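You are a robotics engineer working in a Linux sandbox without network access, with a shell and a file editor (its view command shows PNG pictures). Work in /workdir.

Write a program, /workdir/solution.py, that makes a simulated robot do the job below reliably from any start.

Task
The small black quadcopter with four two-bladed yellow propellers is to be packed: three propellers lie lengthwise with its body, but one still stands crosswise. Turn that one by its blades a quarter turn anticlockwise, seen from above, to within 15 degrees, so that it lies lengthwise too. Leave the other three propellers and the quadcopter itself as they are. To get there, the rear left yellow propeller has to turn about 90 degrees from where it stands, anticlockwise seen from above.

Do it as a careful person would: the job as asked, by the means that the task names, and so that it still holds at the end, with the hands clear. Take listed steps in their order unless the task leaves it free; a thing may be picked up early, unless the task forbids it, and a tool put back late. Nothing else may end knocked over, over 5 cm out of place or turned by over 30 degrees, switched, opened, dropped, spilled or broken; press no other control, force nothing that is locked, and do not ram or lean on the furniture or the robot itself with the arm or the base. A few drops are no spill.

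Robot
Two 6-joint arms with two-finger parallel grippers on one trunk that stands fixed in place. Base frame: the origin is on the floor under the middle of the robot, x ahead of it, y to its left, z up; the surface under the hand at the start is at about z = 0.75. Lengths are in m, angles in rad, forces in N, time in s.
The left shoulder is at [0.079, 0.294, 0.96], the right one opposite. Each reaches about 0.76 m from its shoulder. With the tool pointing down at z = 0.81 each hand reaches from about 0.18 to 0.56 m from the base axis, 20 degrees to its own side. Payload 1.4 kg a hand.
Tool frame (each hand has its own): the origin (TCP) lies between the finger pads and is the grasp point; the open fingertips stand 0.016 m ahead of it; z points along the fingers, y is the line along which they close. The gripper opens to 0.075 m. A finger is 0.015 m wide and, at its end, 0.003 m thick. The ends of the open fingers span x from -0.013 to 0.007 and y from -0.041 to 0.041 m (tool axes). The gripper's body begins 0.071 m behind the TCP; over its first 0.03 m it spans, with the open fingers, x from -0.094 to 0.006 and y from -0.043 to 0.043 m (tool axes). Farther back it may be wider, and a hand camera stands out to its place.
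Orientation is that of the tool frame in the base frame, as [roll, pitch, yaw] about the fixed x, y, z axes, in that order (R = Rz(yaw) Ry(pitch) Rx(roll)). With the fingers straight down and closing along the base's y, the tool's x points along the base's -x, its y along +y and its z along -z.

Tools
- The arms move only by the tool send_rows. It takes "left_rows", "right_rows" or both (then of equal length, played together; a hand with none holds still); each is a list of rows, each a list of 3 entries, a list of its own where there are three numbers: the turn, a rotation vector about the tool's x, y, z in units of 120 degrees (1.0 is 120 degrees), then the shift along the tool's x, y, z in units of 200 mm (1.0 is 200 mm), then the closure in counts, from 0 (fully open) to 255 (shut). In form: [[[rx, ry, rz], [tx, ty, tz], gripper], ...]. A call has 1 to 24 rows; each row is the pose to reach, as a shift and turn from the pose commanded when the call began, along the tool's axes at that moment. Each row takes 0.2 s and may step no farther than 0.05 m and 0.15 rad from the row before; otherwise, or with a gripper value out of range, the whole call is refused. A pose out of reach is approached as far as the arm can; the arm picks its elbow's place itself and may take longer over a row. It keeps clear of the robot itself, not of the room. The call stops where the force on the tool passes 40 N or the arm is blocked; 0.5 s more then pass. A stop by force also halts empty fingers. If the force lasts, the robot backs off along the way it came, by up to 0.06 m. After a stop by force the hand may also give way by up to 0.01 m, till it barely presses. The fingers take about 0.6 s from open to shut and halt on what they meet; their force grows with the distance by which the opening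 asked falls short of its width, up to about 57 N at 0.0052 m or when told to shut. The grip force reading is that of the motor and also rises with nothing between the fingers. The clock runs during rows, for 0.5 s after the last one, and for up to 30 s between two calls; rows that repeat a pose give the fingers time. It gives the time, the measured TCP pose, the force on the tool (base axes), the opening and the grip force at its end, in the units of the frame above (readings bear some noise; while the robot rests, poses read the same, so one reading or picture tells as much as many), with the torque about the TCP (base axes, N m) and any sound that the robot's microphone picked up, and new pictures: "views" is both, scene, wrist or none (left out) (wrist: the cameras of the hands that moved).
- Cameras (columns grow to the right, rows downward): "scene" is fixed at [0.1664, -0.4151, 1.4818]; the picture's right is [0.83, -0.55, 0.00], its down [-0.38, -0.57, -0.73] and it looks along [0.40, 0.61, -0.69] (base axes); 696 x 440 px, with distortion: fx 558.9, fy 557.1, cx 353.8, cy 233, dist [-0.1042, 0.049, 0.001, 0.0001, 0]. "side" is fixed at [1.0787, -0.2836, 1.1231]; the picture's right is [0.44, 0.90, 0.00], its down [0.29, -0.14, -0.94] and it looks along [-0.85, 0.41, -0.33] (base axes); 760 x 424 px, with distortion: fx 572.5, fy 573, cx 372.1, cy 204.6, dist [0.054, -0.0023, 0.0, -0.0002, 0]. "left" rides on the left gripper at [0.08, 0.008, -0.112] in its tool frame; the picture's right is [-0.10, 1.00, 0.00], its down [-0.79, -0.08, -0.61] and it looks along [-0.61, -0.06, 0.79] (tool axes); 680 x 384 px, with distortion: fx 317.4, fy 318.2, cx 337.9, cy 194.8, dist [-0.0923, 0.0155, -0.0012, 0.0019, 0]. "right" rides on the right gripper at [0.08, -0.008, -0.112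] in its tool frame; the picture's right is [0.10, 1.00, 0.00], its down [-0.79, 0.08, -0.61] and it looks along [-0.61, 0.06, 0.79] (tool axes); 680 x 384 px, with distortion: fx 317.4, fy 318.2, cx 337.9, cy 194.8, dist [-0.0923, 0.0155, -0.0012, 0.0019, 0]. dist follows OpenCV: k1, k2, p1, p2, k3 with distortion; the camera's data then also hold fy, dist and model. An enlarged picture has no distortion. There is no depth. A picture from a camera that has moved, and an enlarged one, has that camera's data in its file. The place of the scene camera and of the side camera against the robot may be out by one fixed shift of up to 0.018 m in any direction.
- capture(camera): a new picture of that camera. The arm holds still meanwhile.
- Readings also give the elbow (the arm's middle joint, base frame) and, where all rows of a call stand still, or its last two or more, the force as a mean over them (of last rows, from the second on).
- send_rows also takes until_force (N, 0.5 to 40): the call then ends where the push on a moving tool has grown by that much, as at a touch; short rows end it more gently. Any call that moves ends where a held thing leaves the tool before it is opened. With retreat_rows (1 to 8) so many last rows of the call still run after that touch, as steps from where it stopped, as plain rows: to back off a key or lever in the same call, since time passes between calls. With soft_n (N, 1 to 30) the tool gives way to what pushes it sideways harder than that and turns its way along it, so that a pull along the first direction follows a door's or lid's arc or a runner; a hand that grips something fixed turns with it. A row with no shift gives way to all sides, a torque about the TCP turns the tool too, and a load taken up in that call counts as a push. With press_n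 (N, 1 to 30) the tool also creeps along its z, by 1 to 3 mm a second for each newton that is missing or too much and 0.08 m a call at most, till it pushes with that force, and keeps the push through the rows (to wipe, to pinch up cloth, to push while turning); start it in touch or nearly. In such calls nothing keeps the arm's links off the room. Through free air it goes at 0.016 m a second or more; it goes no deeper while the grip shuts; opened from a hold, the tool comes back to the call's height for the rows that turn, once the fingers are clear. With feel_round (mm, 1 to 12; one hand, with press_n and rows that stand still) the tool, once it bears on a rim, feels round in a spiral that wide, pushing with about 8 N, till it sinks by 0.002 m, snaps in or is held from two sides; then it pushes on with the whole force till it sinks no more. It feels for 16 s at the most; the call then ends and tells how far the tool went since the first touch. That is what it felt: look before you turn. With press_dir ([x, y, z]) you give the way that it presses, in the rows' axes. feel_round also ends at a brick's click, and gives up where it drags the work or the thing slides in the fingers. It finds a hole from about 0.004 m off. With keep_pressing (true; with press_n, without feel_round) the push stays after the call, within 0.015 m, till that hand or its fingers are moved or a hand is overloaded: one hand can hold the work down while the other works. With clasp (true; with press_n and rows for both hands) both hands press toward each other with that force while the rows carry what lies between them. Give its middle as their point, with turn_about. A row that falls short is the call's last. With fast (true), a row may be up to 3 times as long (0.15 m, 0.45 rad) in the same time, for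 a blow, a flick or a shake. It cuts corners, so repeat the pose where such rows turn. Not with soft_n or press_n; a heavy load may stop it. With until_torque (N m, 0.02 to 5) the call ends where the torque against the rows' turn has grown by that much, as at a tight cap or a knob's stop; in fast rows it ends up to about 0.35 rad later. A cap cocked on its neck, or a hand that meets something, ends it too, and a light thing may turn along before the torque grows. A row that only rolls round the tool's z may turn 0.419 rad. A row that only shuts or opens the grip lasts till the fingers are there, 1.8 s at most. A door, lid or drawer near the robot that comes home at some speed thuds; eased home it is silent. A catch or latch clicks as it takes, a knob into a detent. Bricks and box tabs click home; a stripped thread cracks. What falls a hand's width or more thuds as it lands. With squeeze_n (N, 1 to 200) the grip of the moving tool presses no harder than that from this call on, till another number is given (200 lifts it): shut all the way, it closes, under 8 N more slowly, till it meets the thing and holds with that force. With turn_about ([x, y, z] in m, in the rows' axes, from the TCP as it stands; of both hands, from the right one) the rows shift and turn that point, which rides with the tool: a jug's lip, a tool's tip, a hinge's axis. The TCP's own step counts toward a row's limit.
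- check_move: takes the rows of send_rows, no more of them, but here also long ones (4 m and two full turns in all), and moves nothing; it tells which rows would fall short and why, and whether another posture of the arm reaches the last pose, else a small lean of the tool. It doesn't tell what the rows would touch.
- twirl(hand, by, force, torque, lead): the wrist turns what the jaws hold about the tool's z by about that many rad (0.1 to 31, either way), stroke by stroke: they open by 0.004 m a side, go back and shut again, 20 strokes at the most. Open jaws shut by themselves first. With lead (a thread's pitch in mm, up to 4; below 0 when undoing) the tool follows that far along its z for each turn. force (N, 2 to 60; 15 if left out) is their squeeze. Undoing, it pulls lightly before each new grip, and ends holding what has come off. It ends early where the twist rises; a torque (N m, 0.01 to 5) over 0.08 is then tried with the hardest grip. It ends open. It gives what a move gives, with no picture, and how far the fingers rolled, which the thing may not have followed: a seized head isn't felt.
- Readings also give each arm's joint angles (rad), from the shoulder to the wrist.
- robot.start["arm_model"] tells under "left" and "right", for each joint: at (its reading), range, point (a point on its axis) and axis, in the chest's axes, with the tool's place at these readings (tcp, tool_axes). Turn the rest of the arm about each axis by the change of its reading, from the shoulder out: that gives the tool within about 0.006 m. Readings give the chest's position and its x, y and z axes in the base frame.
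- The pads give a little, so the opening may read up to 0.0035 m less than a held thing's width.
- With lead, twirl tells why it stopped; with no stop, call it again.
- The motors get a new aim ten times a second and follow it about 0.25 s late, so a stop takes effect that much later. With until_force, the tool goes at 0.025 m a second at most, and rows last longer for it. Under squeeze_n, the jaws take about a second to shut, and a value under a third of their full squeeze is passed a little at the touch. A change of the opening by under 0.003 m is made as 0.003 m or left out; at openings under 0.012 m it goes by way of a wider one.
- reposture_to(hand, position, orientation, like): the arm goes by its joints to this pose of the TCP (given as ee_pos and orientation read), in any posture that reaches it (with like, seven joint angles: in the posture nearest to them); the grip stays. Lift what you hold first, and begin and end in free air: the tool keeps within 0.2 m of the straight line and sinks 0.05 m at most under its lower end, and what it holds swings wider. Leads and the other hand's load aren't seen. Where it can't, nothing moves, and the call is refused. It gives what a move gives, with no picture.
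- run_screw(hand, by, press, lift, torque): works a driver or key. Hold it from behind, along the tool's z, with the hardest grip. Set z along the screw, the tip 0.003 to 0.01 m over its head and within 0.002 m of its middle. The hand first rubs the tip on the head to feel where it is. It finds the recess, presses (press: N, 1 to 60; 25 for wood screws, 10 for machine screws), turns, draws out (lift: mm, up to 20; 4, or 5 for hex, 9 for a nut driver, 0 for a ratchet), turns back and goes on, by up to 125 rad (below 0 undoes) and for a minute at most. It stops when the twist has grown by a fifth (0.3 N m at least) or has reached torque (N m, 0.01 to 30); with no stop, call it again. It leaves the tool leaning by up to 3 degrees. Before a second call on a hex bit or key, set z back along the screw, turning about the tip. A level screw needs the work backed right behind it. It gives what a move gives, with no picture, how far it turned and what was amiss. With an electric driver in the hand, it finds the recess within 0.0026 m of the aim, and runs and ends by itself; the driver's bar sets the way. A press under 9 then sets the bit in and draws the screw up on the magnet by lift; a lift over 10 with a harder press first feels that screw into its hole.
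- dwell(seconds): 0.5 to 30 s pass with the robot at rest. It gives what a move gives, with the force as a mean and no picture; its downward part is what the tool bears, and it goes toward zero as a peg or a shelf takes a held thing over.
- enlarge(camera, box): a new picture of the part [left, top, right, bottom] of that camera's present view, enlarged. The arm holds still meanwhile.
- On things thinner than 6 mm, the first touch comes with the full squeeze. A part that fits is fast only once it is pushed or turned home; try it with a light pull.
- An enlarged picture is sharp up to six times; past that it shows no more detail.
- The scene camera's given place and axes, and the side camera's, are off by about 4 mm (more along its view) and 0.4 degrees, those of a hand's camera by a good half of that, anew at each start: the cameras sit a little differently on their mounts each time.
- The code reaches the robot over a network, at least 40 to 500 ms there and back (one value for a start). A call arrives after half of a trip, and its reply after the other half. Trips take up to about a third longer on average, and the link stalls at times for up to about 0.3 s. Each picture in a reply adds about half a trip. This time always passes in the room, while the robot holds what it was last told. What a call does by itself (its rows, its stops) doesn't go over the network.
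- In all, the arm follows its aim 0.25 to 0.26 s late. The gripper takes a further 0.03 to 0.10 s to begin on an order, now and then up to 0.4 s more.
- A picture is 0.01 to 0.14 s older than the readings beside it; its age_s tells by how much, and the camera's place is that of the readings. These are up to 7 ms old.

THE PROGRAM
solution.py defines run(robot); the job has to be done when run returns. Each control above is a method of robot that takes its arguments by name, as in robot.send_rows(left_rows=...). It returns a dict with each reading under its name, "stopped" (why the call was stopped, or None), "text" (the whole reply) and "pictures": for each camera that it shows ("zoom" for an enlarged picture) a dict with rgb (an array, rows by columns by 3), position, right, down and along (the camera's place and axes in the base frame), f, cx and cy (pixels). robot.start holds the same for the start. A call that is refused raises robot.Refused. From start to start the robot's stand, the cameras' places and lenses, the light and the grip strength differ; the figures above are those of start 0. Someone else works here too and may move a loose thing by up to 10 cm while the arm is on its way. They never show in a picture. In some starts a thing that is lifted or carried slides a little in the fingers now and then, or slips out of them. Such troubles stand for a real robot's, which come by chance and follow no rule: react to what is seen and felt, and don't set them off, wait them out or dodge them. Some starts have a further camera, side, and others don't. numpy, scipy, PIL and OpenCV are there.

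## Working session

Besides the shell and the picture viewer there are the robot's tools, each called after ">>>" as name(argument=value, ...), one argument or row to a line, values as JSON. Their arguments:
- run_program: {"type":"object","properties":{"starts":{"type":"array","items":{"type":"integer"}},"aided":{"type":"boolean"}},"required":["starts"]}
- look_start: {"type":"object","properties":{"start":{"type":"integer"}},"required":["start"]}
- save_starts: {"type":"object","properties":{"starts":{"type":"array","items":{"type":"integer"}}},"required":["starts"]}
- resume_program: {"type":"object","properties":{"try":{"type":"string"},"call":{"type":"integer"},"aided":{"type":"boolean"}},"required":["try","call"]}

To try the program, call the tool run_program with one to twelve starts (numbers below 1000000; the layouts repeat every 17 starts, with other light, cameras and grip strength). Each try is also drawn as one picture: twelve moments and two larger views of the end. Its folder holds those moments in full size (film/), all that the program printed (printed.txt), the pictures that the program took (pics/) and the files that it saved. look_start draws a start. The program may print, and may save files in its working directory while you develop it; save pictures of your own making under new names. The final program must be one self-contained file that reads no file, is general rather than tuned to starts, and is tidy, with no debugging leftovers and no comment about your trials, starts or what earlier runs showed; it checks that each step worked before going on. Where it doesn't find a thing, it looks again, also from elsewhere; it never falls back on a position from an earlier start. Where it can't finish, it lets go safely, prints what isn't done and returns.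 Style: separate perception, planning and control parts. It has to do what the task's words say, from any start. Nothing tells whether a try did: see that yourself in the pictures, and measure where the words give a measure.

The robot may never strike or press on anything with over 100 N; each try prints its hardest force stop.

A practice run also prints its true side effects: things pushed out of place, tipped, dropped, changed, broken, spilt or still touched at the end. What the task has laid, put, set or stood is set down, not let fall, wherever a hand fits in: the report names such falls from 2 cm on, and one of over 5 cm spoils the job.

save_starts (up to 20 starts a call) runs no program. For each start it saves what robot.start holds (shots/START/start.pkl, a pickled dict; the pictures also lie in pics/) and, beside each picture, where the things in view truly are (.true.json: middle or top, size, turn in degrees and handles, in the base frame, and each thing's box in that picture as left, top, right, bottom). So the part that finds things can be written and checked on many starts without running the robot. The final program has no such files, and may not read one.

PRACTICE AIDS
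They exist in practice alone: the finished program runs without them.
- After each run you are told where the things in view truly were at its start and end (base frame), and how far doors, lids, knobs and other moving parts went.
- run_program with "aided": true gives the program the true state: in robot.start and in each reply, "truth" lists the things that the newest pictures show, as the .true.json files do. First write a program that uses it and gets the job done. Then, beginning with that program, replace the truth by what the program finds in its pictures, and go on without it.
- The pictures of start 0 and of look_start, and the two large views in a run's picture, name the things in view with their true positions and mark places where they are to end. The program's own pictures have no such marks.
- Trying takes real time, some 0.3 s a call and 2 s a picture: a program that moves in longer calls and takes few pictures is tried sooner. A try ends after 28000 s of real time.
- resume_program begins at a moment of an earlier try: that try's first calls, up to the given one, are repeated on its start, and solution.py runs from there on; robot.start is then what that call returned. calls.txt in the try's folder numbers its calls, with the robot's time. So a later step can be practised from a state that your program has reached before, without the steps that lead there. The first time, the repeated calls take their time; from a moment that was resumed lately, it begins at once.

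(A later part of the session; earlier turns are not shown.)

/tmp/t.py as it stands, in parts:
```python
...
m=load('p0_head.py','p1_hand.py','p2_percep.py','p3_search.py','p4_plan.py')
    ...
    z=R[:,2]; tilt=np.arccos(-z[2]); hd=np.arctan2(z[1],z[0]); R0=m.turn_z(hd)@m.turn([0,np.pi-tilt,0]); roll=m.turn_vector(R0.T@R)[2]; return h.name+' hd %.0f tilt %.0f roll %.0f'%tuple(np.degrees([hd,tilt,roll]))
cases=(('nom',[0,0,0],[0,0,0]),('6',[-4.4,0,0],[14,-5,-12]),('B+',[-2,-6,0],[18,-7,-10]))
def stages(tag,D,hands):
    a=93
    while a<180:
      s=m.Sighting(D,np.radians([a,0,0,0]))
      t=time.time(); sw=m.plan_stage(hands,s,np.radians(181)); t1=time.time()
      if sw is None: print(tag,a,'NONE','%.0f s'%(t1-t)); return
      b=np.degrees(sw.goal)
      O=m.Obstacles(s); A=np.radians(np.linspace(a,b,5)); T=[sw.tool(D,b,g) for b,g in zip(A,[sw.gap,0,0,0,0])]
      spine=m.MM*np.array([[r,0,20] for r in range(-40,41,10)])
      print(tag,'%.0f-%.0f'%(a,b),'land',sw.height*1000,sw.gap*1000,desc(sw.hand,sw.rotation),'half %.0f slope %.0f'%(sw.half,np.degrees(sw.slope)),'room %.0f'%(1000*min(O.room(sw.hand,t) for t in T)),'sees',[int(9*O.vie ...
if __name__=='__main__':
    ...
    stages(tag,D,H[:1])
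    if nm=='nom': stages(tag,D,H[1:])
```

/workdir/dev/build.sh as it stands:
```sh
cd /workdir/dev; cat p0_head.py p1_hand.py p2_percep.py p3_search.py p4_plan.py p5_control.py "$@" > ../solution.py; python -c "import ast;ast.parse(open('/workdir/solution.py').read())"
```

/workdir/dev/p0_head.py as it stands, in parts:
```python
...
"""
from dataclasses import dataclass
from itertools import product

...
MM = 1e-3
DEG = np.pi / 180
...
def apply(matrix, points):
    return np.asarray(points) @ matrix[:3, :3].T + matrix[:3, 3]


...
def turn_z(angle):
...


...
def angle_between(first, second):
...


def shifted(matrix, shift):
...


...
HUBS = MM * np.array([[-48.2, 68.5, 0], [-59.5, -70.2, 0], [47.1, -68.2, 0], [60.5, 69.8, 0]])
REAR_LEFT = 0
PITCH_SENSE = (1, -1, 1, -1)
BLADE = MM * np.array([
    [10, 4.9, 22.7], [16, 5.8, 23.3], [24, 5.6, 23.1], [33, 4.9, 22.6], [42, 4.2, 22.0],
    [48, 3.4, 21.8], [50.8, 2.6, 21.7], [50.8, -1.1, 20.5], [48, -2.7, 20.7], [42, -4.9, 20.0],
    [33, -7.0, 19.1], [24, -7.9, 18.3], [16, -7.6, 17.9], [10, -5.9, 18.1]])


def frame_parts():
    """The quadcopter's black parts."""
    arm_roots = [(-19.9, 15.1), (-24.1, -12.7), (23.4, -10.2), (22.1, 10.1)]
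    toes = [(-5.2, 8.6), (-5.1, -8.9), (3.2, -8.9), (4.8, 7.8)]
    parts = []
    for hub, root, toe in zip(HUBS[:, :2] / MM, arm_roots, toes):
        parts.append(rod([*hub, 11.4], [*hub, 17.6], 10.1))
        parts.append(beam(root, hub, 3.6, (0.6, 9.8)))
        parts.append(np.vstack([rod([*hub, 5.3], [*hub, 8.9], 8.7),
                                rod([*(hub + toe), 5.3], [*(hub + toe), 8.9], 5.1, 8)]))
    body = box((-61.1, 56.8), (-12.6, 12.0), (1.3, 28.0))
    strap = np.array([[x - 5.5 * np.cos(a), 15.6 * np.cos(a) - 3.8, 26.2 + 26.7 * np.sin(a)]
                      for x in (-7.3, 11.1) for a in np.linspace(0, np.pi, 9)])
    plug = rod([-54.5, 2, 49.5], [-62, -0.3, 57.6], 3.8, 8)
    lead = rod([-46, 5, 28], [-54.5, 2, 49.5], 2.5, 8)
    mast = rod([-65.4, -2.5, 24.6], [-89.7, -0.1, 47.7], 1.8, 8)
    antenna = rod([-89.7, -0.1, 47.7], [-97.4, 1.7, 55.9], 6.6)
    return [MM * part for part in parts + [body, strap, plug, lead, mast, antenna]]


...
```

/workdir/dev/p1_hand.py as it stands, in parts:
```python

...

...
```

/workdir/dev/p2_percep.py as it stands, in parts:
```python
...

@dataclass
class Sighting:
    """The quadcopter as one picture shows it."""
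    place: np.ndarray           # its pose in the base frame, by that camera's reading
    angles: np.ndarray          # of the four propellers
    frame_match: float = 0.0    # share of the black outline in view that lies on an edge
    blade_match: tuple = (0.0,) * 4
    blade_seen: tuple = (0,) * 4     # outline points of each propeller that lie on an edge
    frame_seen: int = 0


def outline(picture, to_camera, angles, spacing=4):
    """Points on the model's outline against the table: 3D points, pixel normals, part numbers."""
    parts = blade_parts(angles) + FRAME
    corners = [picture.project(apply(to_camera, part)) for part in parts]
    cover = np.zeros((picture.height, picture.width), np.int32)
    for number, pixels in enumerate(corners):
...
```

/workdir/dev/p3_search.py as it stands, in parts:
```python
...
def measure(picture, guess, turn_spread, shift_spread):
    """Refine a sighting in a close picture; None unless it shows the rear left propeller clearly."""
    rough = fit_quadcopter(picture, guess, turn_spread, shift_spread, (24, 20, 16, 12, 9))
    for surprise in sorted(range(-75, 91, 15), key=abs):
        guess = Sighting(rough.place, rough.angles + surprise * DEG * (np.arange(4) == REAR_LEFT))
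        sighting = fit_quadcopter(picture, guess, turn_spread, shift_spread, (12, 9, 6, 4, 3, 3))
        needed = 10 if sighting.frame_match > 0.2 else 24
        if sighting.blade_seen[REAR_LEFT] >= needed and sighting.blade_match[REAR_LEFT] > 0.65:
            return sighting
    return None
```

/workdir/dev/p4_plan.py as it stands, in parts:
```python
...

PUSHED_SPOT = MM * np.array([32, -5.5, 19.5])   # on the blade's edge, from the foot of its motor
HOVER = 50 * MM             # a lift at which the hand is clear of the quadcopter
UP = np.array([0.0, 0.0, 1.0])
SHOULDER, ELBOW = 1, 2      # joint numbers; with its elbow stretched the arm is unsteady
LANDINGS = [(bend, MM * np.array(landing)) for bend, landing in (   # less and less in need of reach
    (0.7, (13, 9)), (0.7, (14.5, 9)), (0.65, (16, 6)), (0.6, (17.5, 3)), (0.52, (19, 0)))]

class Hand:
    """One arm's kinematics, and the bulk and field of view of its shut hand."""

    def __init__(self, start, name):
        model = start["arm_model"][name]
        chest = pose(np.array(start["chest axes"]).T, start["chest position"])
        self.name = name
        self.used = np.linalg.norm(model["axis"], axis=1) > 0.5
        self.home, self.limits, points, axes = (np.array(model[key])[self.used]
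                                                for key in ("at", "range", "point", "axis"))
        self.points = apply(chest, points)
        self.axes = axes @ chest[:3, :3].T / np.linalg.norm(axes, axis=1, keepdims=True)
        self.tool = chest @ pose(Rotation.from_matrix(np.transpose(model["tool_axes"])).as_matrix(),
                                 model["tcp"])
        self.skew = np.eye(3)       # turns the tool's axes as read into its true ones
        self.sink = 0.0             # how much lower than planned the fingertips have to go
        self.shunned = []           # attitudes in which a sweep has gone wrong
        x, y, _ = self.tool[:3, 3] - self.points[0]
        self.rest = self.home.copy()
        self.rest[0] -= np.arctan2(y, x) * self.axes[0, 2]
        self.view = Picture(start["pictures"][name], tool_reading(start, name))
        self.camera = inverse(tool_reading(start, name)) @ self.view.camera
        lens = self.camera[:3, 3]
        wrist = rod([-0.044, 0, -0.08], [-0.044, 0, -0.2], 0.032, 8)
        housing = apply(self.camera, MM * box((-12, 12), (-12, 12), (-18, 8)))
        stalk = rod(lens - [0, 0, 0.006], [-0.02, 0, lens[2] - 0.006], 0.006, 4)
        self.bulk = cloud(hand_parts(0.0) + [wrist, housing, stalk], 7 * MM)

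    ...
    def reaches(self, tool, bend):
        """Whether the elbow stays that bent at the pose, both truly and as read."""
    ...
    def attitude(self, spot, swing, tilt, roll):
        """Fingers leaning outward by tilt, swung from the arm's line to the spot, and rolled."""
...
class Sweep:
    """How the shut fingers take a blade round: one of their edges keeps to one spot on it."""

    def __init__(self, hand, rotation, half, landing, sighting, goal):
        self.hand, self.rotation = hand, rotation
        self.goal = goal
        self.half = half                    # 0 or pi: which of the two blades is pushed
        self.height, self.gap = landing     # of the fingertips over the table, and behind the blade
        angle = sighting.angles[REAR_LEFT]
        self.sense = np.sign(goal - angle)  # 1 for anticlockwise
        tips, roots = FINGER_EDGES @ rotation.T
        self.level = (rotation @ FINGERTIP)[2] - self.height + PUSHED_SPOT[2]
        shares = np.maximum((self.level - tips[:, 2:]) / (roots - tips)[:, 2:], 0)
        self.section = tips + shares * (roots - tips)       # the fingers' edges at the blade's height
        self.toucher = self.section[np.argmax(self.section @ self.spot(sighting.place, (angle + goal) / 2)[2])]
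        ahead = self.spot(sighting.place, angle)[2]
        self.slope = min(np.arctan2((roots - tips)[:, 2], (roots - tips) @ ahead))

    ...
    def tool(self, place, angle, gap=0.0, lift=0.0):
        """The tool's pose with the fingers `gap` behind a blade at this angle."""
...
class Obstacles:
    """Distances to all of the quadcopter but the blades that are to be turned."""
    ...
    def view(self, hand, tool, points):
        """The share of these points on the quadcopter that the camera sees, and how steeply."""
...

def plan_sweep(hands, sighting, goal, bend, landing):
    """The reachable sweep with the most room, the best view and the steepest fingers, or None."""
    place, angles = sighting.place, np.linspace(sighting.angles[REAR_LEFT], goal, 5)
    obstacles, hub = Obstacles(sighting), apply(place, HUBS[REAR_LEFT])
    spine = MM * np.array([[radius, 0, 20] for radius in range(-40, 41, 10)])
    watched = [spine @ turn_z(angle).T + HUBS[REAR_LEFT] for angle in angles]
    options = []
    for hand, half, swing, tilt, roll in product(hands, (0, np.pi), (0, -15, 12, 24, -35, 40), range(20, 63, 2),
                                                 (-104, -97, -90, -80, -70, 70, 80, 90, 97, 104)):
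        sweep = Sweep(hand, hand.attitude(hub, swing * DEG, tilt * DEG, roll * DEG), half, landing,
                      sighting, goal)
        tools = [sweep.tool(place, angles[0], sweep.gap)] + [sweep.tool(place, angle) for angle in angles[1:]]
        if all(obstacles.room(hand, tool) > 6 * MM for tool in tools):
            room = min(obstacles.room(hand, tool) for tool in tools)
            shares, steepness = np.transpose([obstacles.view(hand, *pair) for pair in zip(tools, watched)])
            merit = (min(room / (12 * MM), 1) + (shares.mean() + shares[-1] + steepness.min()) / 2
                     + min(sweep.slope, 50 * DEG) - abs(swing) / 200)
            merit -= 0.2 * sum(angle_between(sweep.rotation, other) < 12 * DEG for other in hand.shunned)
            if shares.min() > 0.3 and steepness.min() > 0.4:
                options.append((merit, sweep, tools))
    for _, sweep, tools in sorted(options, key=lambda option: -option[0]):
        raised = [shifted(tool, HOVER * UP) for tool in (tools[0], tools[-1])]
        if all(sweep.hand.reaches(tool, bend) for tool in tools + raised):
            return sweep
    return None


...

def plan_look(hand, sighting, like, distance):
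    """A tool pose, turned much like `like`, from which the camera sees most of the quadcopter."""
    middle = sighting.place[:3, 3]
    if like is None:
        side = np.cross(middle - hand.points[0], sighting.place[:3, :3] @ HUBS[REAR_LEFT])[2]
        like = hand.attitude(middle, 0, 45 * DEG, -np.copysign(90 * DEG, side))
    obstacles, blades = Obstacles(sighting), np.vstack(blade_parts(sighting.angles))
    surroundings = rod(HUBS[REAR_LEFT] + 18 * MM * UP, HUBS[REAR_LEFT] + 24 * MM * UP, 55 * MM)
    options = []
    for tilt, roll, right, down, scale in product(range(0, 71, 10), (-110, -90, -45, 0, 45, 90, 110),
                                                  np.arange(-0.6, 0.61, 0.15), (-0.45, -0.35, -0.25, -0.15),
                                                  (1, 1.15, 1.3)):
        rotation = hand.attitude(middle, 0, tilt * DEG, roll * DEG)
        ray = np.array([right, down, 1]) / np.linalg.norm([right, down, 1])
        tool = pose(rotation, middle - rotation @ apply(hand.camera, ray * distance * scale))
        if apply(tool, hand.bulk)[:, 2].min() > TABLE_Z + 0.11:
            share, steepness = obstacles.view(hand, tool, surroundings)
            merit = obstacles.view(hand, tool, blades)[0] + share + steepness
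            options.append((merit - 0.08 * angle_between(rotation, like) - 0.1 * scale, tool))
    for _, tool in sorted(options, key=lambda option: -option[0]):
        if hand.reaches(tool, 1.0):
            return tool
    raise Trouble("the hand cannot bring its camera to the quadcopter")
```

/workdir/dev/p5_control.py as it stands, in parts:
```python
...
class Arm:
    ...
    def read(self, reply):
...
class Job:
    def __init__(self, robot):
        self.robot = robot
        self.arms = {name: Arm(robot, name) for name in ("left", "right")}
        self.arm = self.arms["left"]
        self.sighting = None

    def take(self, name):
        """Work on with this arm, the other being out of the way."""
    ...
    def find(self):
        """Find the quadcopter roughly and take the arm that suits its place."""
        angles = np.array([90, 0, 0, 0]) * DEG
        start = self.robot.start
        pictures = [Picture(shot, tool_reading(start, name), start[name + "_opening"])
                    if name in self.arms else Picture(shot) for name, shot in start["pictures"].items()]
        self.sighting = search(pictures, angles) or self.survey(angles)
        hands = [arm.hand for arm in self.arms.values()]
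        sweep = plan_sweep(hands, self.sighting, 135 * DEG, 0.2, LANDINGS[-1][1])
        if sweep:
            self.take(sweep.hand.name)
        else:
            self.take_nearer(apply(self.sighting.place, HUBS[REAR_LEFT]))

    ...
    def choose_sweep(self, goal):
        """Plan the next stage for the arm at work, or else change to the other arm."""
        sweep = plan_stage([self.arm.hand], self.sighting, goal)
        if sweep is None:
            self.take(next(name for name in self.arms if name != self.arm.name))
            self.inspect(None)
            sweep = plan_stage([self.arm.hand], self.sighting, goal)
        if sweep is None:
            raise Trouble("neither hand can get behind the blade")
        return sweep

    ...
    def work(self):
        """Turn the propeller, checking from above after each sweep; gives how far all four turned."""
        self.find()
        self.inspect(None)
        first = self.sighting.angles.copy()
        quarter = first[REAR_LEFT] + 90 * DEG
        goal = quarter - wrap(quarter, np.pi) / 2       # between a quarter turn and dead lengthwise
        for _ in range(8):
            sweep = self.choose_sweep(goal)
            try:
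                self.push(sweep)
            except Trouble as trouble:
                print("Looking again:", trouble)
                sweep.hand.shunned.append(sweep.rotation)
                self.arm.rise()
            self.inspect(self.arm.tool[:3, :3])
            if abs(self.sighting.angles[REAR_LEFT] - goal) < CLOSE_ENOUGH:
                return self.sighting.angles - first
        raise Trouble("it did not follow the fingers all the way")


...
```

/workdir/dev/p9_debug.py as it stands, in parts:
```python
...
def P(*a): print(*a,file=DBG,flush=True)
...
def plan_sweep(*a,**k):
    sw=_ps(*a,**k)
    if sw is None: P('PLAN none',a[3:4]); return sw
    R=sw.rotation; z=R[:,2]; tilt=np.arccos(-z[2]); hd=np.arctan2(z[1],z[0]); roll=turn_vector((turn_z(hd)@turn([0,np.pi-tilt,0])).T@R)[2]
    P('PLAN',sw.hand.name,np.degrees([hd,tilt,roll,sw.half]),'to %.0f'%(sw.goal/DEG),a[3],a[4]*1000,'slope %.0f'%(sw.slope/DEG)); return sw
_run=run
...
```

```bash
cd /workdir; python - <<'E'
p='/workdir/dev/p0_head.py'; s=open(p).read()
a=s.index("BLADE = MM"); b=s.index("def frame_parts")
s=s[:a]+'''BLADE = MM * np.array([
    [10, 5.1, 22.9], [16, 6.0, 23.7], [24, 5.9, 23.7], [32.7, 5.2, 23.4], [41.6, 4.7, 23.0],
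    [47.5, 4.0, 22.9], [50.2, 3.2, 22.9], [50.2, -1.4, 21.7], [47.5, -3.0, 21.8], [41.6, -5.1, 21.0],
    [32.7, -7.0, 19.9], [24, -7.9, 18.9], [16, -7.5, 18.3], [10, -5.8, 18.3]])


'''+s[b:]
open(p,'w').write(s)
p='/workdir/dev/p3_search.py'; s=open(p).read()
s=s.replace("blade_match[REAR_LEFT] > 0.65","blade_match[REAR_LEFT] > 0.55")
open(p,'w').write(s)
p='/workdir/dev/p4_plan.py'; s=open(p).read()
s=s.replace("[32, -5.5, 19.5]","[32, -5.5, 20]")
a=s.index("LANDINGS = ["); b=s.index("class Hand:")
s=s[:a]+'''

@dataclass
class Demands:
    """What a sweep has to offer."""
    bend: float         # of the elbow, at least
    height: float       # of the fingertips over the table
    gap: float          # between fingers and blade as they come down
    view: float         # share of the propeller that stays in view all the way


DEMANDS = [Demands(bend, height * MM, gap * MM, view) for bend, height, gap, view in (     # best first
    (0.7, 13.5, 9, 0.3), (0.7, 15, 9, 0.3), (0.65, 16.5, 6, 0.3), (0.6, 18, 3, 0), (0.52, 19.5, 0, 0))]


'''+s[b:]
s=s.replace("""        self.shunned = []           # attitudes in which a sweep has gone wrong
""","")
s=s.replace("def __init__(self, hand, rotation, half, landing, sighting, goal):\n        self.hand, self.rotation = hand, rotation\n        self.goal = goal\n","def __init__(self, hand, rotation, half, sighting, goal, demands):\n        self.hand, self.rotation, self.goal, self.gap = hand, rotation, goal, demands.gap\n")
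s=s.replace("""        self.height, self.gap = landing     # of the fingertips over the table, and behind the blade
""","")
s=s.replace("- self.height + PUSHED_SPOT[2]","- demands.height + PUSHED_SPOT[2]")
a=s.index("def plan_sweep("); b=s.index("def plan_look(")
s=s[:a]+'''def plan_sweep(hands, sighting, goal, demands, shunned=()):
    """The reachable sweep with the most room, the best view and the steepest fingers, or None."""
    place, angles = sighting.place, np.linspace(sighting.angles[REAR_LEFT], goal, 5)
    obstacles, hub = Obstacles(sighting), apply(place, HUBS[REAR_LEFT])
    spine = MM * np.array([[radius, 0, 20] for radius in range(-40, 41, 10)])
    watched = [spine @ turn_z(angle).T + HUBS[REAR_LEFT] for angle in angles]
    options = []
    for hand, half, swing, tilt, roll in product(hands, (0, np.pi), SWINGS, TILTS, ROLLS):
        sweep = Sweep(hand, hand.attitude(hub, swing, tilt, roll), half, sighting, goal, demands)
        if any(angle_between(sweep.rotation, other) < 8 * DEG for other in shunned):
            continue
        tools = [sweep.tool(place, angles[0], sweep.gap)] + [sweep.tool(place, angle) for angle in angles[1:]]
        if all(obstacles.room(hand, tool) > 6 * MM for tool in tools):
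            room = min(obstacles.room(hand, tool) for tool in tools)
            shares, steepness = np.transpose([obstacles.view(hand, *pair) for pair in zip(tools, watched)])
            merit = (min(room / (12 * MM), 1) + (shares.mean() + shares[-1] + steepness.min()) / 2
                     + min(sweep.slope, 50 * DEG) - 0.3 * abs(swing))
            if shares[0] > 0.5 and shares.min() >= demands.view and steepness.min() > 0.4:
                options.append((merit, sweep, tools))
    for _, sweep, tools in sorted(options, key=lambda option: -option[0]):
        raised = [shifted(tool, HOVER * UP) for tool in (tools[0], tools[-1])]
        if all(sweep.hand.reaches(tool, demands.bend) for tool in tools + raised):
            return sweep
    return None


def plan_stage(hand, sighting, goal, shunned):
    """The next sweep toward the goal, or None.  A long way is split, so the fingers can stay steep."""
    angle = sighting.angles[REAR_LEFT]
    way = goal - angle
    spans = [way if abs(way) < 60 * DEG else way / 2]
    if abs(way) > 25 * DEG:
        spans.append(np.copysign(20 * DEG, way))
    for span, demands in product(spans, DEMANDS):
        sweep = plan_sweep([hand], sighting, angle + span, demands, shunned)
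        if sweep:
            return sweep
    return plan_stage(hand, sighting, goal, []) if shunned else None


'''+s[b:]
s=s.replace("""SHOULDER, ELBOW = 1, 2 ""","""SWINGS = DEG * np.array([0, -15, 12, 24, -35, 40])
TILTS = DEG * np.arange(20, 63, 2)
ROLLS = DEG * np.array([-104, -97, -90, -80, -70, 70, 80, 90, 97, 104])
SHOULDER, ELBOW = 1, 2 """)
open(p,'w').write(s)
p='/workdir/dev/p5_control.py'; s=open(p).read()
s=s.replace("plan_stage([self.arm.hand], self.sighting, goal)","plan_stage(self.arm.hand, self.sighting, goal, self.shunned)")
s=s.replace("sweep.hand.shunned.append(sweep.rotation)","self.shunned.append(sweep.rotation)")
s=s.replace("        self.sighting = None\n","        self.sighting = None\n        self.shunned = []       # attitudes of the hand in which a sweep has gone wrong\n")
s=s.replace("plan_sweep(hands, self.sighting, 135 * DEG, 0.2, LANDINGS[-1][1])","plan_sweep(hands, self.sighting, 135 * DEG, replace(DEMANDS[-1], bend=0.2))")
open(p,'w').write(s)
p='/workdir/dev/p0_head.py'; s=open(p).read()
s=s.replace("import dataclass\n","import dataclass, replace\n")
open(p,'w').write(s)
p='/workdir/dev/p9_debug.py'; s=open(p).read()
s=s.replace("P('PLAN none',a[3:4])","P('PLAN none',a[3].bend)").replace("a[3],a[4]*1000","a[3].bend,np.array([a[3].height,a[3].gap])*1000")
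open(p,'w').write(s)
p='/tmp/t.py'; s=open(p).read()
s=s.replace("m.plan_stage(hands,s,np.radians(181))","m.plan_stage(hands[0],s,np.radians(181),[])").replace("'land',sw.height*1000,sw.gap*1000","'land %.1f %.0f'%(((sw.rotation@m.FINGERTIP)[2]-sw.level+m.PUSHED_SPOT[2])*1000,sw.gap*1000)")
s=s.replace("    if nm=='nom': stages(tag,D,H[1:])\n","")
s=s.replace("('B+',[-2,-6,0],[18,-7,-10]))","('B+',[-2,-6,0],[18,-7,-10]),('8',[-.8,-2.3,0],[7,-1,-9]))")
open(p,'w').write(s)
E
python /tmp/t.py
```

```text
far nom 93-137 land 16.5 6 left hd -22 tilt 54 roll -90 half 0 slope 23 room 10 sees [7, 6, 5, 5, 6] 10 s
far nom 137-181 land 13.5 9 left hd -22 tilt 42 roll -104 half 0 slope 40 room 12 sees [7, 6, 6, 8, 8] 3 s
far 6 93-137 land 18.0 3 left hd -10 tilt 56 roll -80 half 0 slope 25 room 6 sees [7, 2, 0, 0, 0] 13 s
far 6 137-181 land 13.5 9 left hd -10 tilt 46 roll -104 half 0 slope 31 room 13 sees [7, 5, 6, 6, 8] 3 s
far B+ 93-113 land 19.5 0 left hd -10 tilt 58 roll -80 half 0 slope 24 room 8 sees [7, 1, 0, 0, 0] 41 s
far B+ 113-147 land 18.0 3 left hd -10 tilt 56 roll -90 half 0 slope 22 room 12 sees [7, 5, 4, 2, 1] 14 s
far B+ 147-181 land 13.5 9 left hd -10 tilt 50 roll -104 half 0 slope 30 room 10 sees [7, 5, 6, 6, 7] 3 s
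far 8 93-137 land 18.0 3 left hd -22 tilt 56 roll -90 half 0 slope 21 room 6 sees [7, 6, 5, 5, 5] 13 s
far 8 137-181 land 13.5 9 left hd -22 tilt 48 roll -104 half 0 slope 34 room 11 sees [7, 6, 6, 8, 8] 3 s
mid nom 93-137 land 13.5 9 left hd -26 tilt 50 roll -90 half 0 slope 27 room 13 sees [7, 5, 5, 4, 6] 2 s
mid nom 137-181 land 13.5 9 left hd -26 tilt 36 roll -104 half 0 slope 47 room 13 sees [7, 6, 7, 8, 8] 2 s
mid 6 93-137 land 16.5 6 left hd -26 tilt 54 roll -90 half 0 slope 23 room 8 sees [7, 5, 5, 5, 6] 10 s
mid 6 137-181 land 13.5 9 left hd -26 tilt 42 roll -104 half 0 slope 41 room 12 sees [7, 6, 7, 8, 8] 3 s
mid B+ 93-137 land 18.0 3 left hd -26 tilt 58 roll -90 half 0 slope 20 room 7 sees [7, 5, 5, 5, 6] 15 s
mid B+ 137-181 land 13.5 9 left hd -14 tilt 46 roll -104 half 0 slope 32 room 13 sees [7, 5, 6, 6, 8] 3 s
mid 8 93-137 land 16.5 6 left hd -26 tilt 50 roll -90 half 0 slope 27 room 15 sees [7, 5, 5, 5, 6] 9 s
mid 8 137-181 land 13.5 9 left hd -26 tilt 42 roll -104 half 0 slope 41 room 12 sees [7, 6, 7, 8, 8] 3 s
near nom 93-137 land 13.5 9 left hd -25 tilt 38 roll -70 half 0 slope 43 room 15 sees [8, 5, 6, 7, 8] 2 s
near nom 137-181 land 13.5 9 left hd -25 tilt 24 roll -104 half 0 slope 58 room 14 sees [7, 8, 7, 8, 8] 2 s
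```

```bash
cd /workdir; sh dev/build.sh p9_debug.py
```

```text
(no output)
```

>>> run_program(
  starts=[110,120,121,126,133,134,135],
)

```text
start 110: the program ran to its end; ended at 94 s after 42 calls; force stops 0; side effects: none; picture: runs/014_start110/film.png
truly, at the start (base frame, m): rear left yellow propeller middle [0.659, 0.007, 0.767], turned to 0.0 degrees (shut 0.0, open 360.0); sponge middle [0.255, -0.297, 0.766]; rear right yellow propeller middle [0.552, -0.084, 0.767], turned to 31.0 degrees (shut 0.0, open 360.0); front right yellow propeller middle [0.629, -0.157, 0.767], turned to 357.0 degrees (shut 0.0, open 360.0); cleaning dish middle [0.148, -0.403, 0.763], turned 135.0 degrees; small quadcopter middle [0.632, -0.065, 0.78], turned 135.0 degrees; front right bare motor middle [0.515, -0.421, 0.771], turned to -0.0 degrees (shut 0.0, open 360.0)
truly, at the end (base frame, m): rear left yellow propeller middle [0.658, 0.008, 0.767], turned to 87.5 degrees (shut 0.0, open 360.0); sponge middle [0.255, -0.297, 0.766]; front right bare motor middle [0.515, -0.421, 0.771], turned to -0.0 degrees (shut 0.0, open 360.0); cleaning dish middle [0.148, -0.403, 0.763], turned 135.0 degrees; front left bare motor middle [0.439, -0.57, 0.771], turned to 0.0 degrees (shut 0.0, open 360.0); rear right yellow propeller middle [0.552, -0.084, 0.767], turned to 31.0 degrees (shut 0.0, open 360.0); bare quadcopter middle [0.55, -0.533, 0.78], turned 153.0 degrees; front right yellow propeller middle [0.629, -0.157, 0.767], turned to 357.0 degrees (shut 0.0, open 360.0); second head strap link middle [0.682, -0.354, 0.762], turned to -0.0 degrees (shut -60.0, open 60.0); third head strap link middle [0.693, -0.325, 0.762], turned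 to -0.0 degrees (shut -60.0, open 60.0); first head strap link middle [0.689, -0.384, 0.762], turned to -0.0 degrees (shut -60.0, open 60.0); rear right bare motor middle [0.648, -0.489, 0.771], turned to -0.0 degrees (shut 0.0, open 360.0); spiral cable wrap middle [0.712, -0.361, 0.756], turned 67.0 degrees; small quadcopter middle [0.632, -0.065, 0.78], turned 135.0 degrees; fourth head strap link middle [0.727, -0.321, 0.762], turned to -0.0 degrees (shut -60.0, open 60.0); pliers middle [0.066, -0.532, 0.758], turned -145.0 degrees
truly, parts that move: rear left yellow propeller turns from 0 (shut) to 360 (open) degrees: 0 at the start, 0 to 87.5 on the way, 87.5 at the end; rear right yellow propeller turns from 0 (shut) to 360 (open) degrees: 31 at the start, 31 to 31 on the way, 31 at the end; front right yellow propeller turns from 0 (shut) to 360 (open) degrees: 357 at the start, 357 to 357 on the way, 357 at the end; front right bare motor turns from 0 (shut) to 360 (open) degrees: -0 at the start, -0 to -0 on the way, -0 at the end; front left bare motor turns from 0 (shut) to 360 (open) degrees: 0 at the start, 0 to 0 on the way, 0 at the end; second head strap link turns from -60 (shut) to 60 (open) degrees: -0 at the start, -0 to -0 on the way, -0 at the end; third head strap link turns from -60 (shut) to 60 (open) degrees: -0 at the start, -0 to -0 on the way, -0 at the end; first head strap link turns from -60 (shut) to 60 (open) degrees: -0 at the start, -0 to -0 on the way, -0 at the end
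The rear left propeller lies lengthwise; it has turned by 88 degrees.

start 120: the program ran to its end; ended at 86 s after 40 calls; force stops 0; side effects: none; picture: runs/014_start120/film.png
truly, at the start (base frame, m): rear left yellow propeller middle [0.623, 0.043, 0.767], turned to 0.0 degrees (shut 0.0, open 360.0); sponge middle [0.219, -0.262, 0.766]; rear right yellow propeller middle [0.516, -0.048, 0.767], turned to 31.0 degrees (shut 0.0, open 360.0); front right yellow propeller middle [0.593, -0.122, 0.767], turned to 357.0 degrees (shut 0.0, open 360.0); small quadcopter middle [0.597, -0.03, 0.78], turned 135.0 degrees; front right bare motor middle [0.479, -0.386, 0.771], turned to -0.0 degrees (shut 0.0, open 360.0); cleaning dish middle [0.113, -0.368, 0.763], turned 135.0 degrees; third head strap link middle [0.658, -0.289, 0.762], turned to -0.0 degrees (shut -60.0, open 60.0); front left yellow propeller middle [0.7, -0.034, 0.767], turned to 335.0 degrees (shut 0.0, open 360.0); second head strap link middle [0.646, -0.319, 0.762], turned to -0.0 degrees (shut -60.0, open 60.0)
truly, at the end (base frame, m): rear left yellow propeller middle [0.622, 0.043, 0.767], turned to 89.3 degrees (shut 0.0, open 360.0); front right bare motor middle [0.479, -0.386, 0.771], turned to -0.0 degrees (shut 0.0, open 360.0); sponge middle [0.219, -0.262, 0.766]; front left bare motor middle [0.404, -0.534, 0.771], turned to 0.0 degrees (shut 0.0, open 360.0); bare quadcopter middle [0.515, -0.497, 0.78], turned 153.0 degrees; second head strap link middle [0.646, -0.319, 0.762], turned to -0.0 degrees (shut -60.0, open 60.0); rear right bare motor middle [0.613, -0.454, 0.771], turned to -0.0 degrees (shut 0.0, open 360.0); front right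 yellow propeller middle [0.593, -0.122, 0.767], turned to 357.0 degrees (shut 0.0, open 360.0); first head strap link middle [0.654, -0.348, 0.762], turned to -0.0 degrees (shut -60.0, open 60.0); third head strap link middle [0.658, -0.289, 0.762], turned to -0.0 degrees (shut -60.0, open 60.0); cleaning dish middle [0.113, -0.368, 0.763], turned 135.0 degrees; rear right yellow propeller middle [0.516, -0.048, 0.767], turned to 31.0 degrees (shut 0.0, open 360.0); spiral cable wrap middle [0.677, -0.325, 0.756], turned 67.0 degrees; fourth head strap link middle [0.691, -0.286, 0.762], turned to -0.0 degrees (shut -60.0, open 60.0); rear left bare motor middle [0.537, -0.602, 0.771], turned to 0.0 degrees (shut 0.0, open 360.0); fifth head strap link middle [0.721, -0.306, 0.762], turned to -0.0 degrees (shut -60.0, open 60.0)
truly, parts that move: rear left yellow propeller turns from 0 (shut) to 360 (open) degrees: 0 at the start, 0 to 89.3 on the way, 89.3 at the end; rear right yellow propeller turns from 0 (shut) to 360 (open) degrees: 31 at the start, 31 to 31 on the way, 31 at the end; front right yellow propeller turns from 0 (shut) to 360 (open) degrees: 357 at the start, 357 to 357 on the way, 357 at the end; front right bare motor turns from 0 (shut) to 360 (open) degrees: -0 at the start, -0 to -0 on the way, -0 at the end; third head strap link turns from -60 (shut) to 60 (open) degrees: -0 at the start, -0 to -0 on the way, -0 at the end; front left yellow propeller turns from 0 (shut) to 360 (open) degrees: 335 at the start, 335 to 335 on the way, 335 at the end; second head strap link turns from -60 (shut) to 60 (open) degrees: -0 at the start, -0 to -0 on the way, -0 at the end; front left bare motor turns from 0 (shut) to 360 (open) degrees: 0 at the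 start, 0 to 0 on the way, 0 at the end
The rear left propeller lies lengthwise; it has turned by 90 degrees.

start 121: the program ran to its end; ended at 103 s after 42 calls; force stops 0; side effects: none; picture: runs/014_start121/film.png
truly, at the start (base frame, m): rear left yellow propeller middle [0.659, 0.007, 0.767], turned to 0.0 degrees (shut 0.0, open 360.0); sponge middle [0.255, -0.297, 0.766]; rear right yellow propeller middle [0.552, -0.084, 0.767], turned to 31.0 degrees (shut 0.0, open 360.0); cleaning dish middle [0.148, -0.403, 0.763], turned 135.0 degrees; front right yellow propeller middle [0.629, -0.157, 0.767], turned to 357.0 degrees (shut 0.0, open 360.0); front right bare motor middle [0.515, -0.421, 0.771], turned to -0.0 degrees (shut 0.0, open 360.0); small quadcopter middle [0.632, -0.065, 0.78], turned 135.0 degrees
truly, at the end (base frame, m): rear left yellow propeller middle [0.658, 0.008, 0.767], turned to 89.4 degrees (shut 0.0, open 360.0); sponge middle [0.255, -0.297, 0.766]; front right bare motor middle [0.515, -0.421, 0.771], turned to -0.0 degrees (shut 0.0, open 360.0); cleaning dish middle [0.148, -0.403, 0.763], turned 135.0 degrees; front left bare motor middle [0.439, -0.57, 0.771], turned to 0.0 degrees (shut 0.0, open 360.0); rear right yellow propeller middle [0.552, -0.084, 0.767], turned to 31.0 degrees (shut 0.0, open 360.0); bare quadcopter middle [0.55, -0.533, 0.78], turned 153.0 degrees; front right yellow propeller middle [0.629, -0.157, 0.767], turned to 357.0 degrees (shut 0.0, open 360.0); second head strap link middle [0.682, -0.354, 0.762], turned to -0.0 degrees (shut -60.0, open 60.0); pliers middle [0.066, -0.532, 0.758], turned -145.0 degrees; third head strap link middle [0.693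, -0.325, 0.762], turned to -0.0 degrees (shut -60.0, open 60.0); rear right bare motor middle [0.648, -0.489, 0.771], turned to -0.0 degrees (shut 0.0, open 360.0); first head strap link middle [0.689, -0.384, 0.762], turned to -0.0 degrees (shut -60.0, open 60.0)
truly, parts that move: rear left yellow propeller turns from 0 (shut) to 360 (open) degrees: 0 at the start, 0 to 89.4 on the way, 89.4 at the end; rear right yellow propeller turns from 0 (shut) to 360 (open) degrees: 31 at the start, 31 to 31 on the way, 31 at the end; front right yellow propeller turns from 0 (shut) to 360 (open) degrees: 357 at the start, 357 to 357 on the way, 357 at the end; front right bare motor turns from 0 (shut) to 360 (open) degrees: -0 at the start, -0 to -0 on the way, -0 at the end; front left bare motor turns from 0 (shut) to 360 (open) degrees: 0 at the start, 0 to 0 on the way, 0 at the end; second head strap link turns from -60 (shut) to 60 (open) degrees: -0 at the start, -0 to -0 on the way, -0 at the end; third head strap link turns from -60 (shut) to 60 (open) degrees: -0 at the start, -0 to -0 on the way, -0 at the end; rear right bare motor turns from 0 (shut) to 360 (open) degrees: -0 at the start, -0 to -0 on the way, -0 at the end
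The rear left propeller lies lengthwise; it has turned by 90 degrees.

start 126: the program ran to its end; ended at 84 s after 40 calls; force stops 0; side effects: none; picture: runs/014_start126/film.png
truly, at the start (base frame, m): rear left yellow propeller middle [0.623, 0.043, 0.767], turned to 0.0 degrees (shut 0.0, open 360.0); sponge middle [0.219, -0.262, 0.766]; rear right yellow propeller middle [0.516, -0.048, 0.767], turned to 31.0 degrees (shut 0.0, open 360.0); front right yellow propeller middle [0.593, -0.122, 0.767], turned to 357.0 degrees (shut 0.0, open 360.0); small quadcopter middle [0.597, -0.03, 0.78], turned 135.0 degrees; front right bare motor middle [0.479, -0.386, 0.771], turned to -0.0 degrees (shut 0.0, open 360.0); cleaning dish middle [0.113, -0.368, 0.763], turned 135.0 degrees; front left yellow propeller middle [0.7, -0.034, 0.767], turned to 335.0 degrees (shut 0.0, open 360.0); third head strap link middle [0.658, -0.289, 0.762], turned to -0.0 degrees (shut -60.0, open 60.0); second head strap link middle [0.646, -0.319, 0.762], turned to -0.0 degrees (shut -60.0, open 60.0)
truly, at the end (base frame, m): rear left yellow propeller middle [0.622, 0.043, 0.767], turned to 91.4 degrees (shut 0.0, open 360.0); front right bare motor middle [0.479, -0.386, 0.771], turned to -0.0 degrees (shut 0.0, open 360.0); sponge middle [0.219, -0.262, 0.766]; bare quadcopter middle [0.515, -0.497, 0.78], turned 153.0 degrees; front left bare motor middle [0.404, -0.534, 0.771], turned to 0.0 degrees (shut 0.0, open 360.0); second head strap link middle [0.646, -0.319, 0.762], turned to -0.0 degrees (shut -60.0, open 60.0); rear right bare motor middle [0.613, -0.454, 0.771], turned to -0.0 degrees (shut 0.0, open 360.0); front right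 yellow propeller middle [0.593, -0.122, 0.767], turned to 357.0 degrees (shut 0.0, open 360.0); third head strap link middle [0.658, -0.289, 0.762], turned to -0.0 degrees (shut -60.0, open 60.0); first head strap link middle [0.654, -0.348, 0.762], turned to -0.0 degrees (shut -60.0, open 60.0); rear right yellow propeller middle [0.516, -0.048, 0.767], turned to 31.0 degrees (shut 0.0, open 360.0); cleaning dish middle [0.113, -0.368, 0.763], turned 135.0 degrees; spiral cable wrap middle [0.677, -0.325, 0.756], turned 67.0 degrees; fourth head strap link middle [0.691, -0.286, 0.762], turned to -0.0 degrees (shut -60.0, open 60.0); rear left bare motor middle [0.537, -0.602, 0.771], turned to 0.0 degrees (shut 0.0, open 360.0); fifth head strap link middle [0.721, -0.306, 0.762], turned to -0.0 degrees (shut -60.0, open 60.0)
truly, parts that move: rear left yellow propeller turns from 0 (shut) to 360 (open) degrees: 0 at the start, 0 to 91.4 on the way, 91.4 at the end; rear right yellow propeller turns from 0 (shut) to 360 (open) degrees: 31 at the start, 31 to 31 on the way, 31 at the end; front right yellow propeller turns from 0 (shut) to 360 (open) degrees: 357 at the start, 357 to 357 on the way, 357 at the end; front right bare motor turns from 0 (shut) to 360 (open) degrees: -0 at the start, -0 to -0 on the way, -0 at the end; front left yellow propeller turns from 0 (shut) to 360 (open) degrees: 335 at the start, 335 to 335 on the way, 335 at the end; third head strap link turns from -60 (shut) to 60 (open) degrees: -0 at the start, -0 to -0 on the way, -0 at the end; second head strap link turns from -60 (shut) to 60 (open) degrees: -0 at the start, -0 to -0 on the way, -0 at the end; front left bare motor turns from 0 (shut) to 360 (open) degrees: 0 at the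 start, 0 to 0 on the way, 0 at the end
The rear left propeller lies lengthwise; it has turned by 92 degrees.

start 133: the program ran to its end; ended at 25 s after 4 calls; force stops 0; side effects: none; picture: runs/014_start133/film.png
truly, at the start (base frame, m): rear left yellow propeller middle [0.659, 0.007, 0.767], turned to 0.0 degrees (shut 0.0, open 360.0); sponge middle [0.255, -0.297, 0.766]; rear right yellow propeller middle [0.552, -0.084, 0.767], turned to 31.0 degrees (shut 0.0, open 360.0); front right yellow propeller middle [0.629, -0.157, 0.767], turned to 357.0 degrees (shut 0.0, open 360.0); small quadcopter middle [0.632, -0.065, 0.78], turned 135.0 degrees; cleaning dish middle [0.148, -0.403, 0.763], turned 135.0 degrees; front right bare motor middle [0.515, -0.421, 0.771], turned to -0.0 degrees (shut 0.0, open 360.0)
truly, at the end (base frame, m): rear left yellow propeller middle [0.659, 0.007, 0.767], turned to 0.0 degrees (shut 0.0, open 360.0); sponge middle [0.255, -0.297, 0.766]; front right bare motor middle [0.515, -0.421, 0.771], turned to -0.0 degrees (shut 0.0, open 360.0); cleaning dish middle [0.148, -0.403, 0.763], turned 135.0 degrees; front left bare motor middle [0.439, -0.57, 0.771], turned to 0.0 degrees (shut 0.0, open 360.0); rear right yellow propeller middle [0.552, -0.084, 0.767], turned to 31.0 degrees (shut 0.0, open 360.0); bare quadcopter middle [0.55, -0.533, 0.78], turned 153.0 degrees; front right yellow propeller middle [0.629, -0.157, 0.767], turned to 357.0 degrees (shut 0.0, open 360.0); second head strap link middle [0.682, -0.354, 0.762], turned to -0.0 degrees (shut -60.0, open 60.0); third head strap link middle [0.693, -0.325, 0.762], turned to -0.0 degrees (shut -60.0, open 60.0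); first head strap link middle [0.689, -0.384, 0.762], turned to -0.0 degrees (shut -60.0, open 60.0); rear right bare motor middle [0.648, -0.489, 0.771], turned to -0.0 degrees (shut 0.0, open 360.0); spiral cable wrap middle [0.712, -0.361, 0.756], turned 67.0 degrees; small quadcopter middle [0.632, -0.065, 0.78], turned 135.0 degrees; fourth head strap link middle [0.727, -0.321, 0.762], turned to -0.0 degrees (shut -60.0, open 60.0); fifth head strap link middle [0.756, -0.342, 0.762], turned to -0.0 degrees (shut -60.0, open 60.0)
truly, parts that move: rear left yellow propeller turns from 0 (shut) to 360 (open) degrees: 0 at the start, 0 to 0 on the way, 0 at the end; rear right yellow propeller turns from 0 (shut) to 360 (open) degrees: 31 at the start, 31 to 31 on the way, 31 at the end; front right yellow propeller turns from 0 (shut) to 360 (open) degrees: 357 at the start, 357 to 357 on the way, 357 at the end; front right bare motor turns from 0 (shut) to 360 (open) degrees: -0 at the start, -0 to -0 on the way, -0 at the end; front left bare motor turns from 0 (shut) to 360 (open) degrees: 0 at the start, 0 to 0 on the way, 0 at the end; second head strap link turns from -60 (shut) to 60 (open) degrees: -0 at the start, -0 to -0 on the way, -0 at the end; third head strap link turns from -60 (shut) to 60 (open) degrees: -0 at the start, -0 to -0 on the way, -0 at the end; first head strap link turns from -60 (shut) to 60 (open) degrees: -0 at the start, -0 to -0 on the way, -0 at the end
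Not done: the rear left propeller is not seen to lie lengthwise: a pose is out of the arm's reach

start 134: the program ran to its end; ended at 109 s after 44 calls; force stops 0; side effects: none; picture: runs/014_start134/film.png
truly, at the start (base frame, m): rear left yellow propeller middle [0.659, 0.007, 0.767], turned to 0.0 degrees (shut 0.0, open 360.0); sponge middle [0.255, -0.297, 0.766]; rear right yellow propeller middle [0.552, -0.084, 0.767], turned to 31.0 degrees (shut 0.0, open 360.0); front right yellow propeller middle [0.629, -0.157, 0.767], turned to 357.0 degrees (shut 0.0, open 360.0); small quadcopter middle [0.632, -0.065, 0.78], turned 135.0 degrees; cleaning dish middle [0.148, -0.403, 0.763], turned 135.0 degrees; front right bare motor middle [0.515, -0.421, 0.771], turned to -0.0 degrees (shut 0.0, open 360.0)
truly, at the end (base frame, m): rear left yellow propeller middle [0.658, 0.008, 0.767], turned to 86.8 degrees (shut 0.0, open 360.0); sponge middle [0.255, -0.297, 0.766]; front right bare motor middle [0.515, -0.421, 0.771], turned to -0.0 degrees (shut 0.0, open 360.0); cleaning dish middle [0.148, -0.403, 0.763], turned 135.0 degrees; front left bare motor middle [0.439, -0.57, 0.771], turned to 0.0 degrees (shut 0.0, open 360.0); rear right yellow propeller middle [0.552, -0.084, 0.767], turned to 31.0 degrees (shut 0.0, open 360.0); bare quadcopter middle [0.55, -0.533, 0.78], turned 153.0 degrees; front right yellow propeller middle [0.629, -0.157, 0.767], turned to 357.0 degrees (shut 0.0, open 360.0); second head strap link middle [0.682, -0.354, 0.762], turned to -0.0 degrees (shut -60.0, open 60.0); third head strap link middle [0.693, -0.325, 0.762], turned to -0.0 degrees (shut -60.0, open 60.0); first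 head strap link middle [0.689, -0.384, 0.762], turned to -0.0 degrees (shut -60.0, open 60.0); rear right bare motor middle [0.648, -0.489, 0.771], turned to -0.0 degrees (shut 0.0, open 360.0); spiral cable wrap middle [0.712, -0.361, 0.756], turned 67.0 degrees; small quadcopter middle [0.632, -0.065, 0.78], turned 135.0 degrees; fourth head strap link middle [0.727, -0.321, 0.762], turned to -0.0 degrees (shut -60.0, open 60.0); pliers middle [0.066, -0.532, 0.758], turned -145.0 degrees
truly, parts that move: rear left yellow propeller turns from 0 (shut) to 360 (open) degrees: 0 at the start, 0 to 86.8 on the way, 86.8 at the end; rear right yellow propeller turns from 0 (shut) to 360 (open) degrees: 31 at the start, 31 to 31 on the way, 31 at the end; front right yellow propeller turns from 0 (shut) to 360 (open) degrees: 357 at the start, 357 to 357 on the way, 357 at the end; front right bare motor turns from 0 (shut) to 360 (open) degrees: -0 at the start, -0 to -0 on the way, -0 at the end; front left bare motor turns from 0 (shut) to 360 (open) degrees: 0 at the start, 0 to 0 on the way, 0 at the end; second head strap link turns from -60 (shut) to 60 (open) degrees: -0 at the start, -0 to -0 on the way, -0 at the end; third head strap link turns from -60 (shut) to 60 (open) degrees: -0 at the start, -0 to -0 on the way, -0 at the end; first head strap link turns from -60 (shut) to 60 (open) degrees: -0 at the start, -0 to -0 on the way, -0 at the end
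The rear left propeller lies lengthwise; it has turned by 88 degrees.

start 135: the program ran to its end; ended at 106 s after 44 calls; force stops 0; side effects: none; picture: runs/014_start135/film.png
truly, at the start (base frame, m): rear left yellow propeller middle [0.659, 0.007, 0.767], turned to 0.0 degrees (shut 0.0, open 360.0); sponge middle [0.255, -0.297, 0.766]; rear right yellow propeller middle [0.552, -0.084, 0.767], turned to 31.0 degrees (shut 0.0, open 360.0); cleaning dish middle [0.148, -0.403, 0.763], turned 135.0 degrees; front right yellow propeller middle [0.629, -0.157, 0.767], turned to 357.0 degrees (shut 0.0, open 360.0); small quadcopter middle [0.632, -0.065, 0.78], turned 135.0 degrees; front right bare motor middle [0.515, -0.421, 0.771], turned to -0.0 degrees (shut 0.0, open 360.0)
truly, at the end (base frame, m): rear left yellow propeller middle [0.658, 0.007, 0.767], turned to 89.5 degrees (shut 0.0, open 360.0); sponge middle [0.255, -0.297, 0.766]; front right bare motor middle [0.515, -0.421, 0.771], turned to -0.0 degrees (shut 0.0, open 360.0); cleaning dish middle [0.148, -0.403, 0.763], turned 135.0 degrees; front left bare motor middle [0.439, -0.57, 0.771], turned to 0.0 degrees (shut 0.0, open 360.0); rear right yellow propeller middle [0.552, -0.084, 0.767], turned to 31.0 degrees (shut 0.0, open 360.0); bare quadcopter middle [0.55, -0.533, 0.78], turned 153.0 degrees; front right yellow propeller middle [0.629, -0.157, 0.767], turned to 357.0 degrees (shut 0.0, open 360.0); second head strap link middle [0.682, -0.354, 0.762], turned to -0.0 degrees (shut -60.0, open 60.0); third head strap link middle [0.693, -0.325, 0.762], turned to -0.0 degrees (shut -60.0, open 60.0); rear right bare motor middle [0.648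, -0.489, 0.771], turned to -0.0 degrees (shut 0.0, open 360.0); first head strap link middle [0.689, -0.384, 0.762], turned to -0.0 degrees (shut -60.0, open 60.0); small quadcopter middle [0.632, -0.065, 0.78], turned 135.0 degrees; spiral cable wrap middle [0.712, -0.361, 0.756], turned 67.0 degrees; fourth head strap link middle [0.727, -0.321, 0.762], turned to -0.0 degrees (shut -60.0, open 60.0); rear left bare motor middle [0.573, -0.638, 0.771], turned to 0.0 degrees (shut 0.0, open 360.0)
truly, parts that move: rear left yellow propeller turns from 0 (shut) to 360 (open) degrees: 0 at the start, 0 to 89.5 on the way, 89.5 at the end; rear right yellow propeller turns from 0 (shut) to 360 (open) degrees: 31 at the start, 31 to 31 on the way, 31 at the end; front right yellow propeller turns from 0 (shut) to 360 (open) degrees: 357 at the start, 357 to 357 on the way, 357 at the end; front right bare motor turns from 0 (shut) to 360 (open) degrees: -0 at the start, -0 to -0 on the way, -0 at the end; front left bare motor turns from 0 (shut) to 360 (open) degrees: 0 at the start, 0 to 0 on the way, 0 at the end; second head strap link turns from -60 (shut) to 60 (open) degrees: -0 at the start, -0 to -0 on the way, -0 at the end; third head strap link turns from -60 (shut) to 60 (open) degrees: -0 at the start, -0 to -0 on the way, -0 at the end; rear right bare motor turns from 0 (shut) to 360 (open) degrees: -0 at the start, -0 to -0 on the way, -0 at the end
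The rear left propeller lies lengthwise; it has turned by 90 degrees.
```

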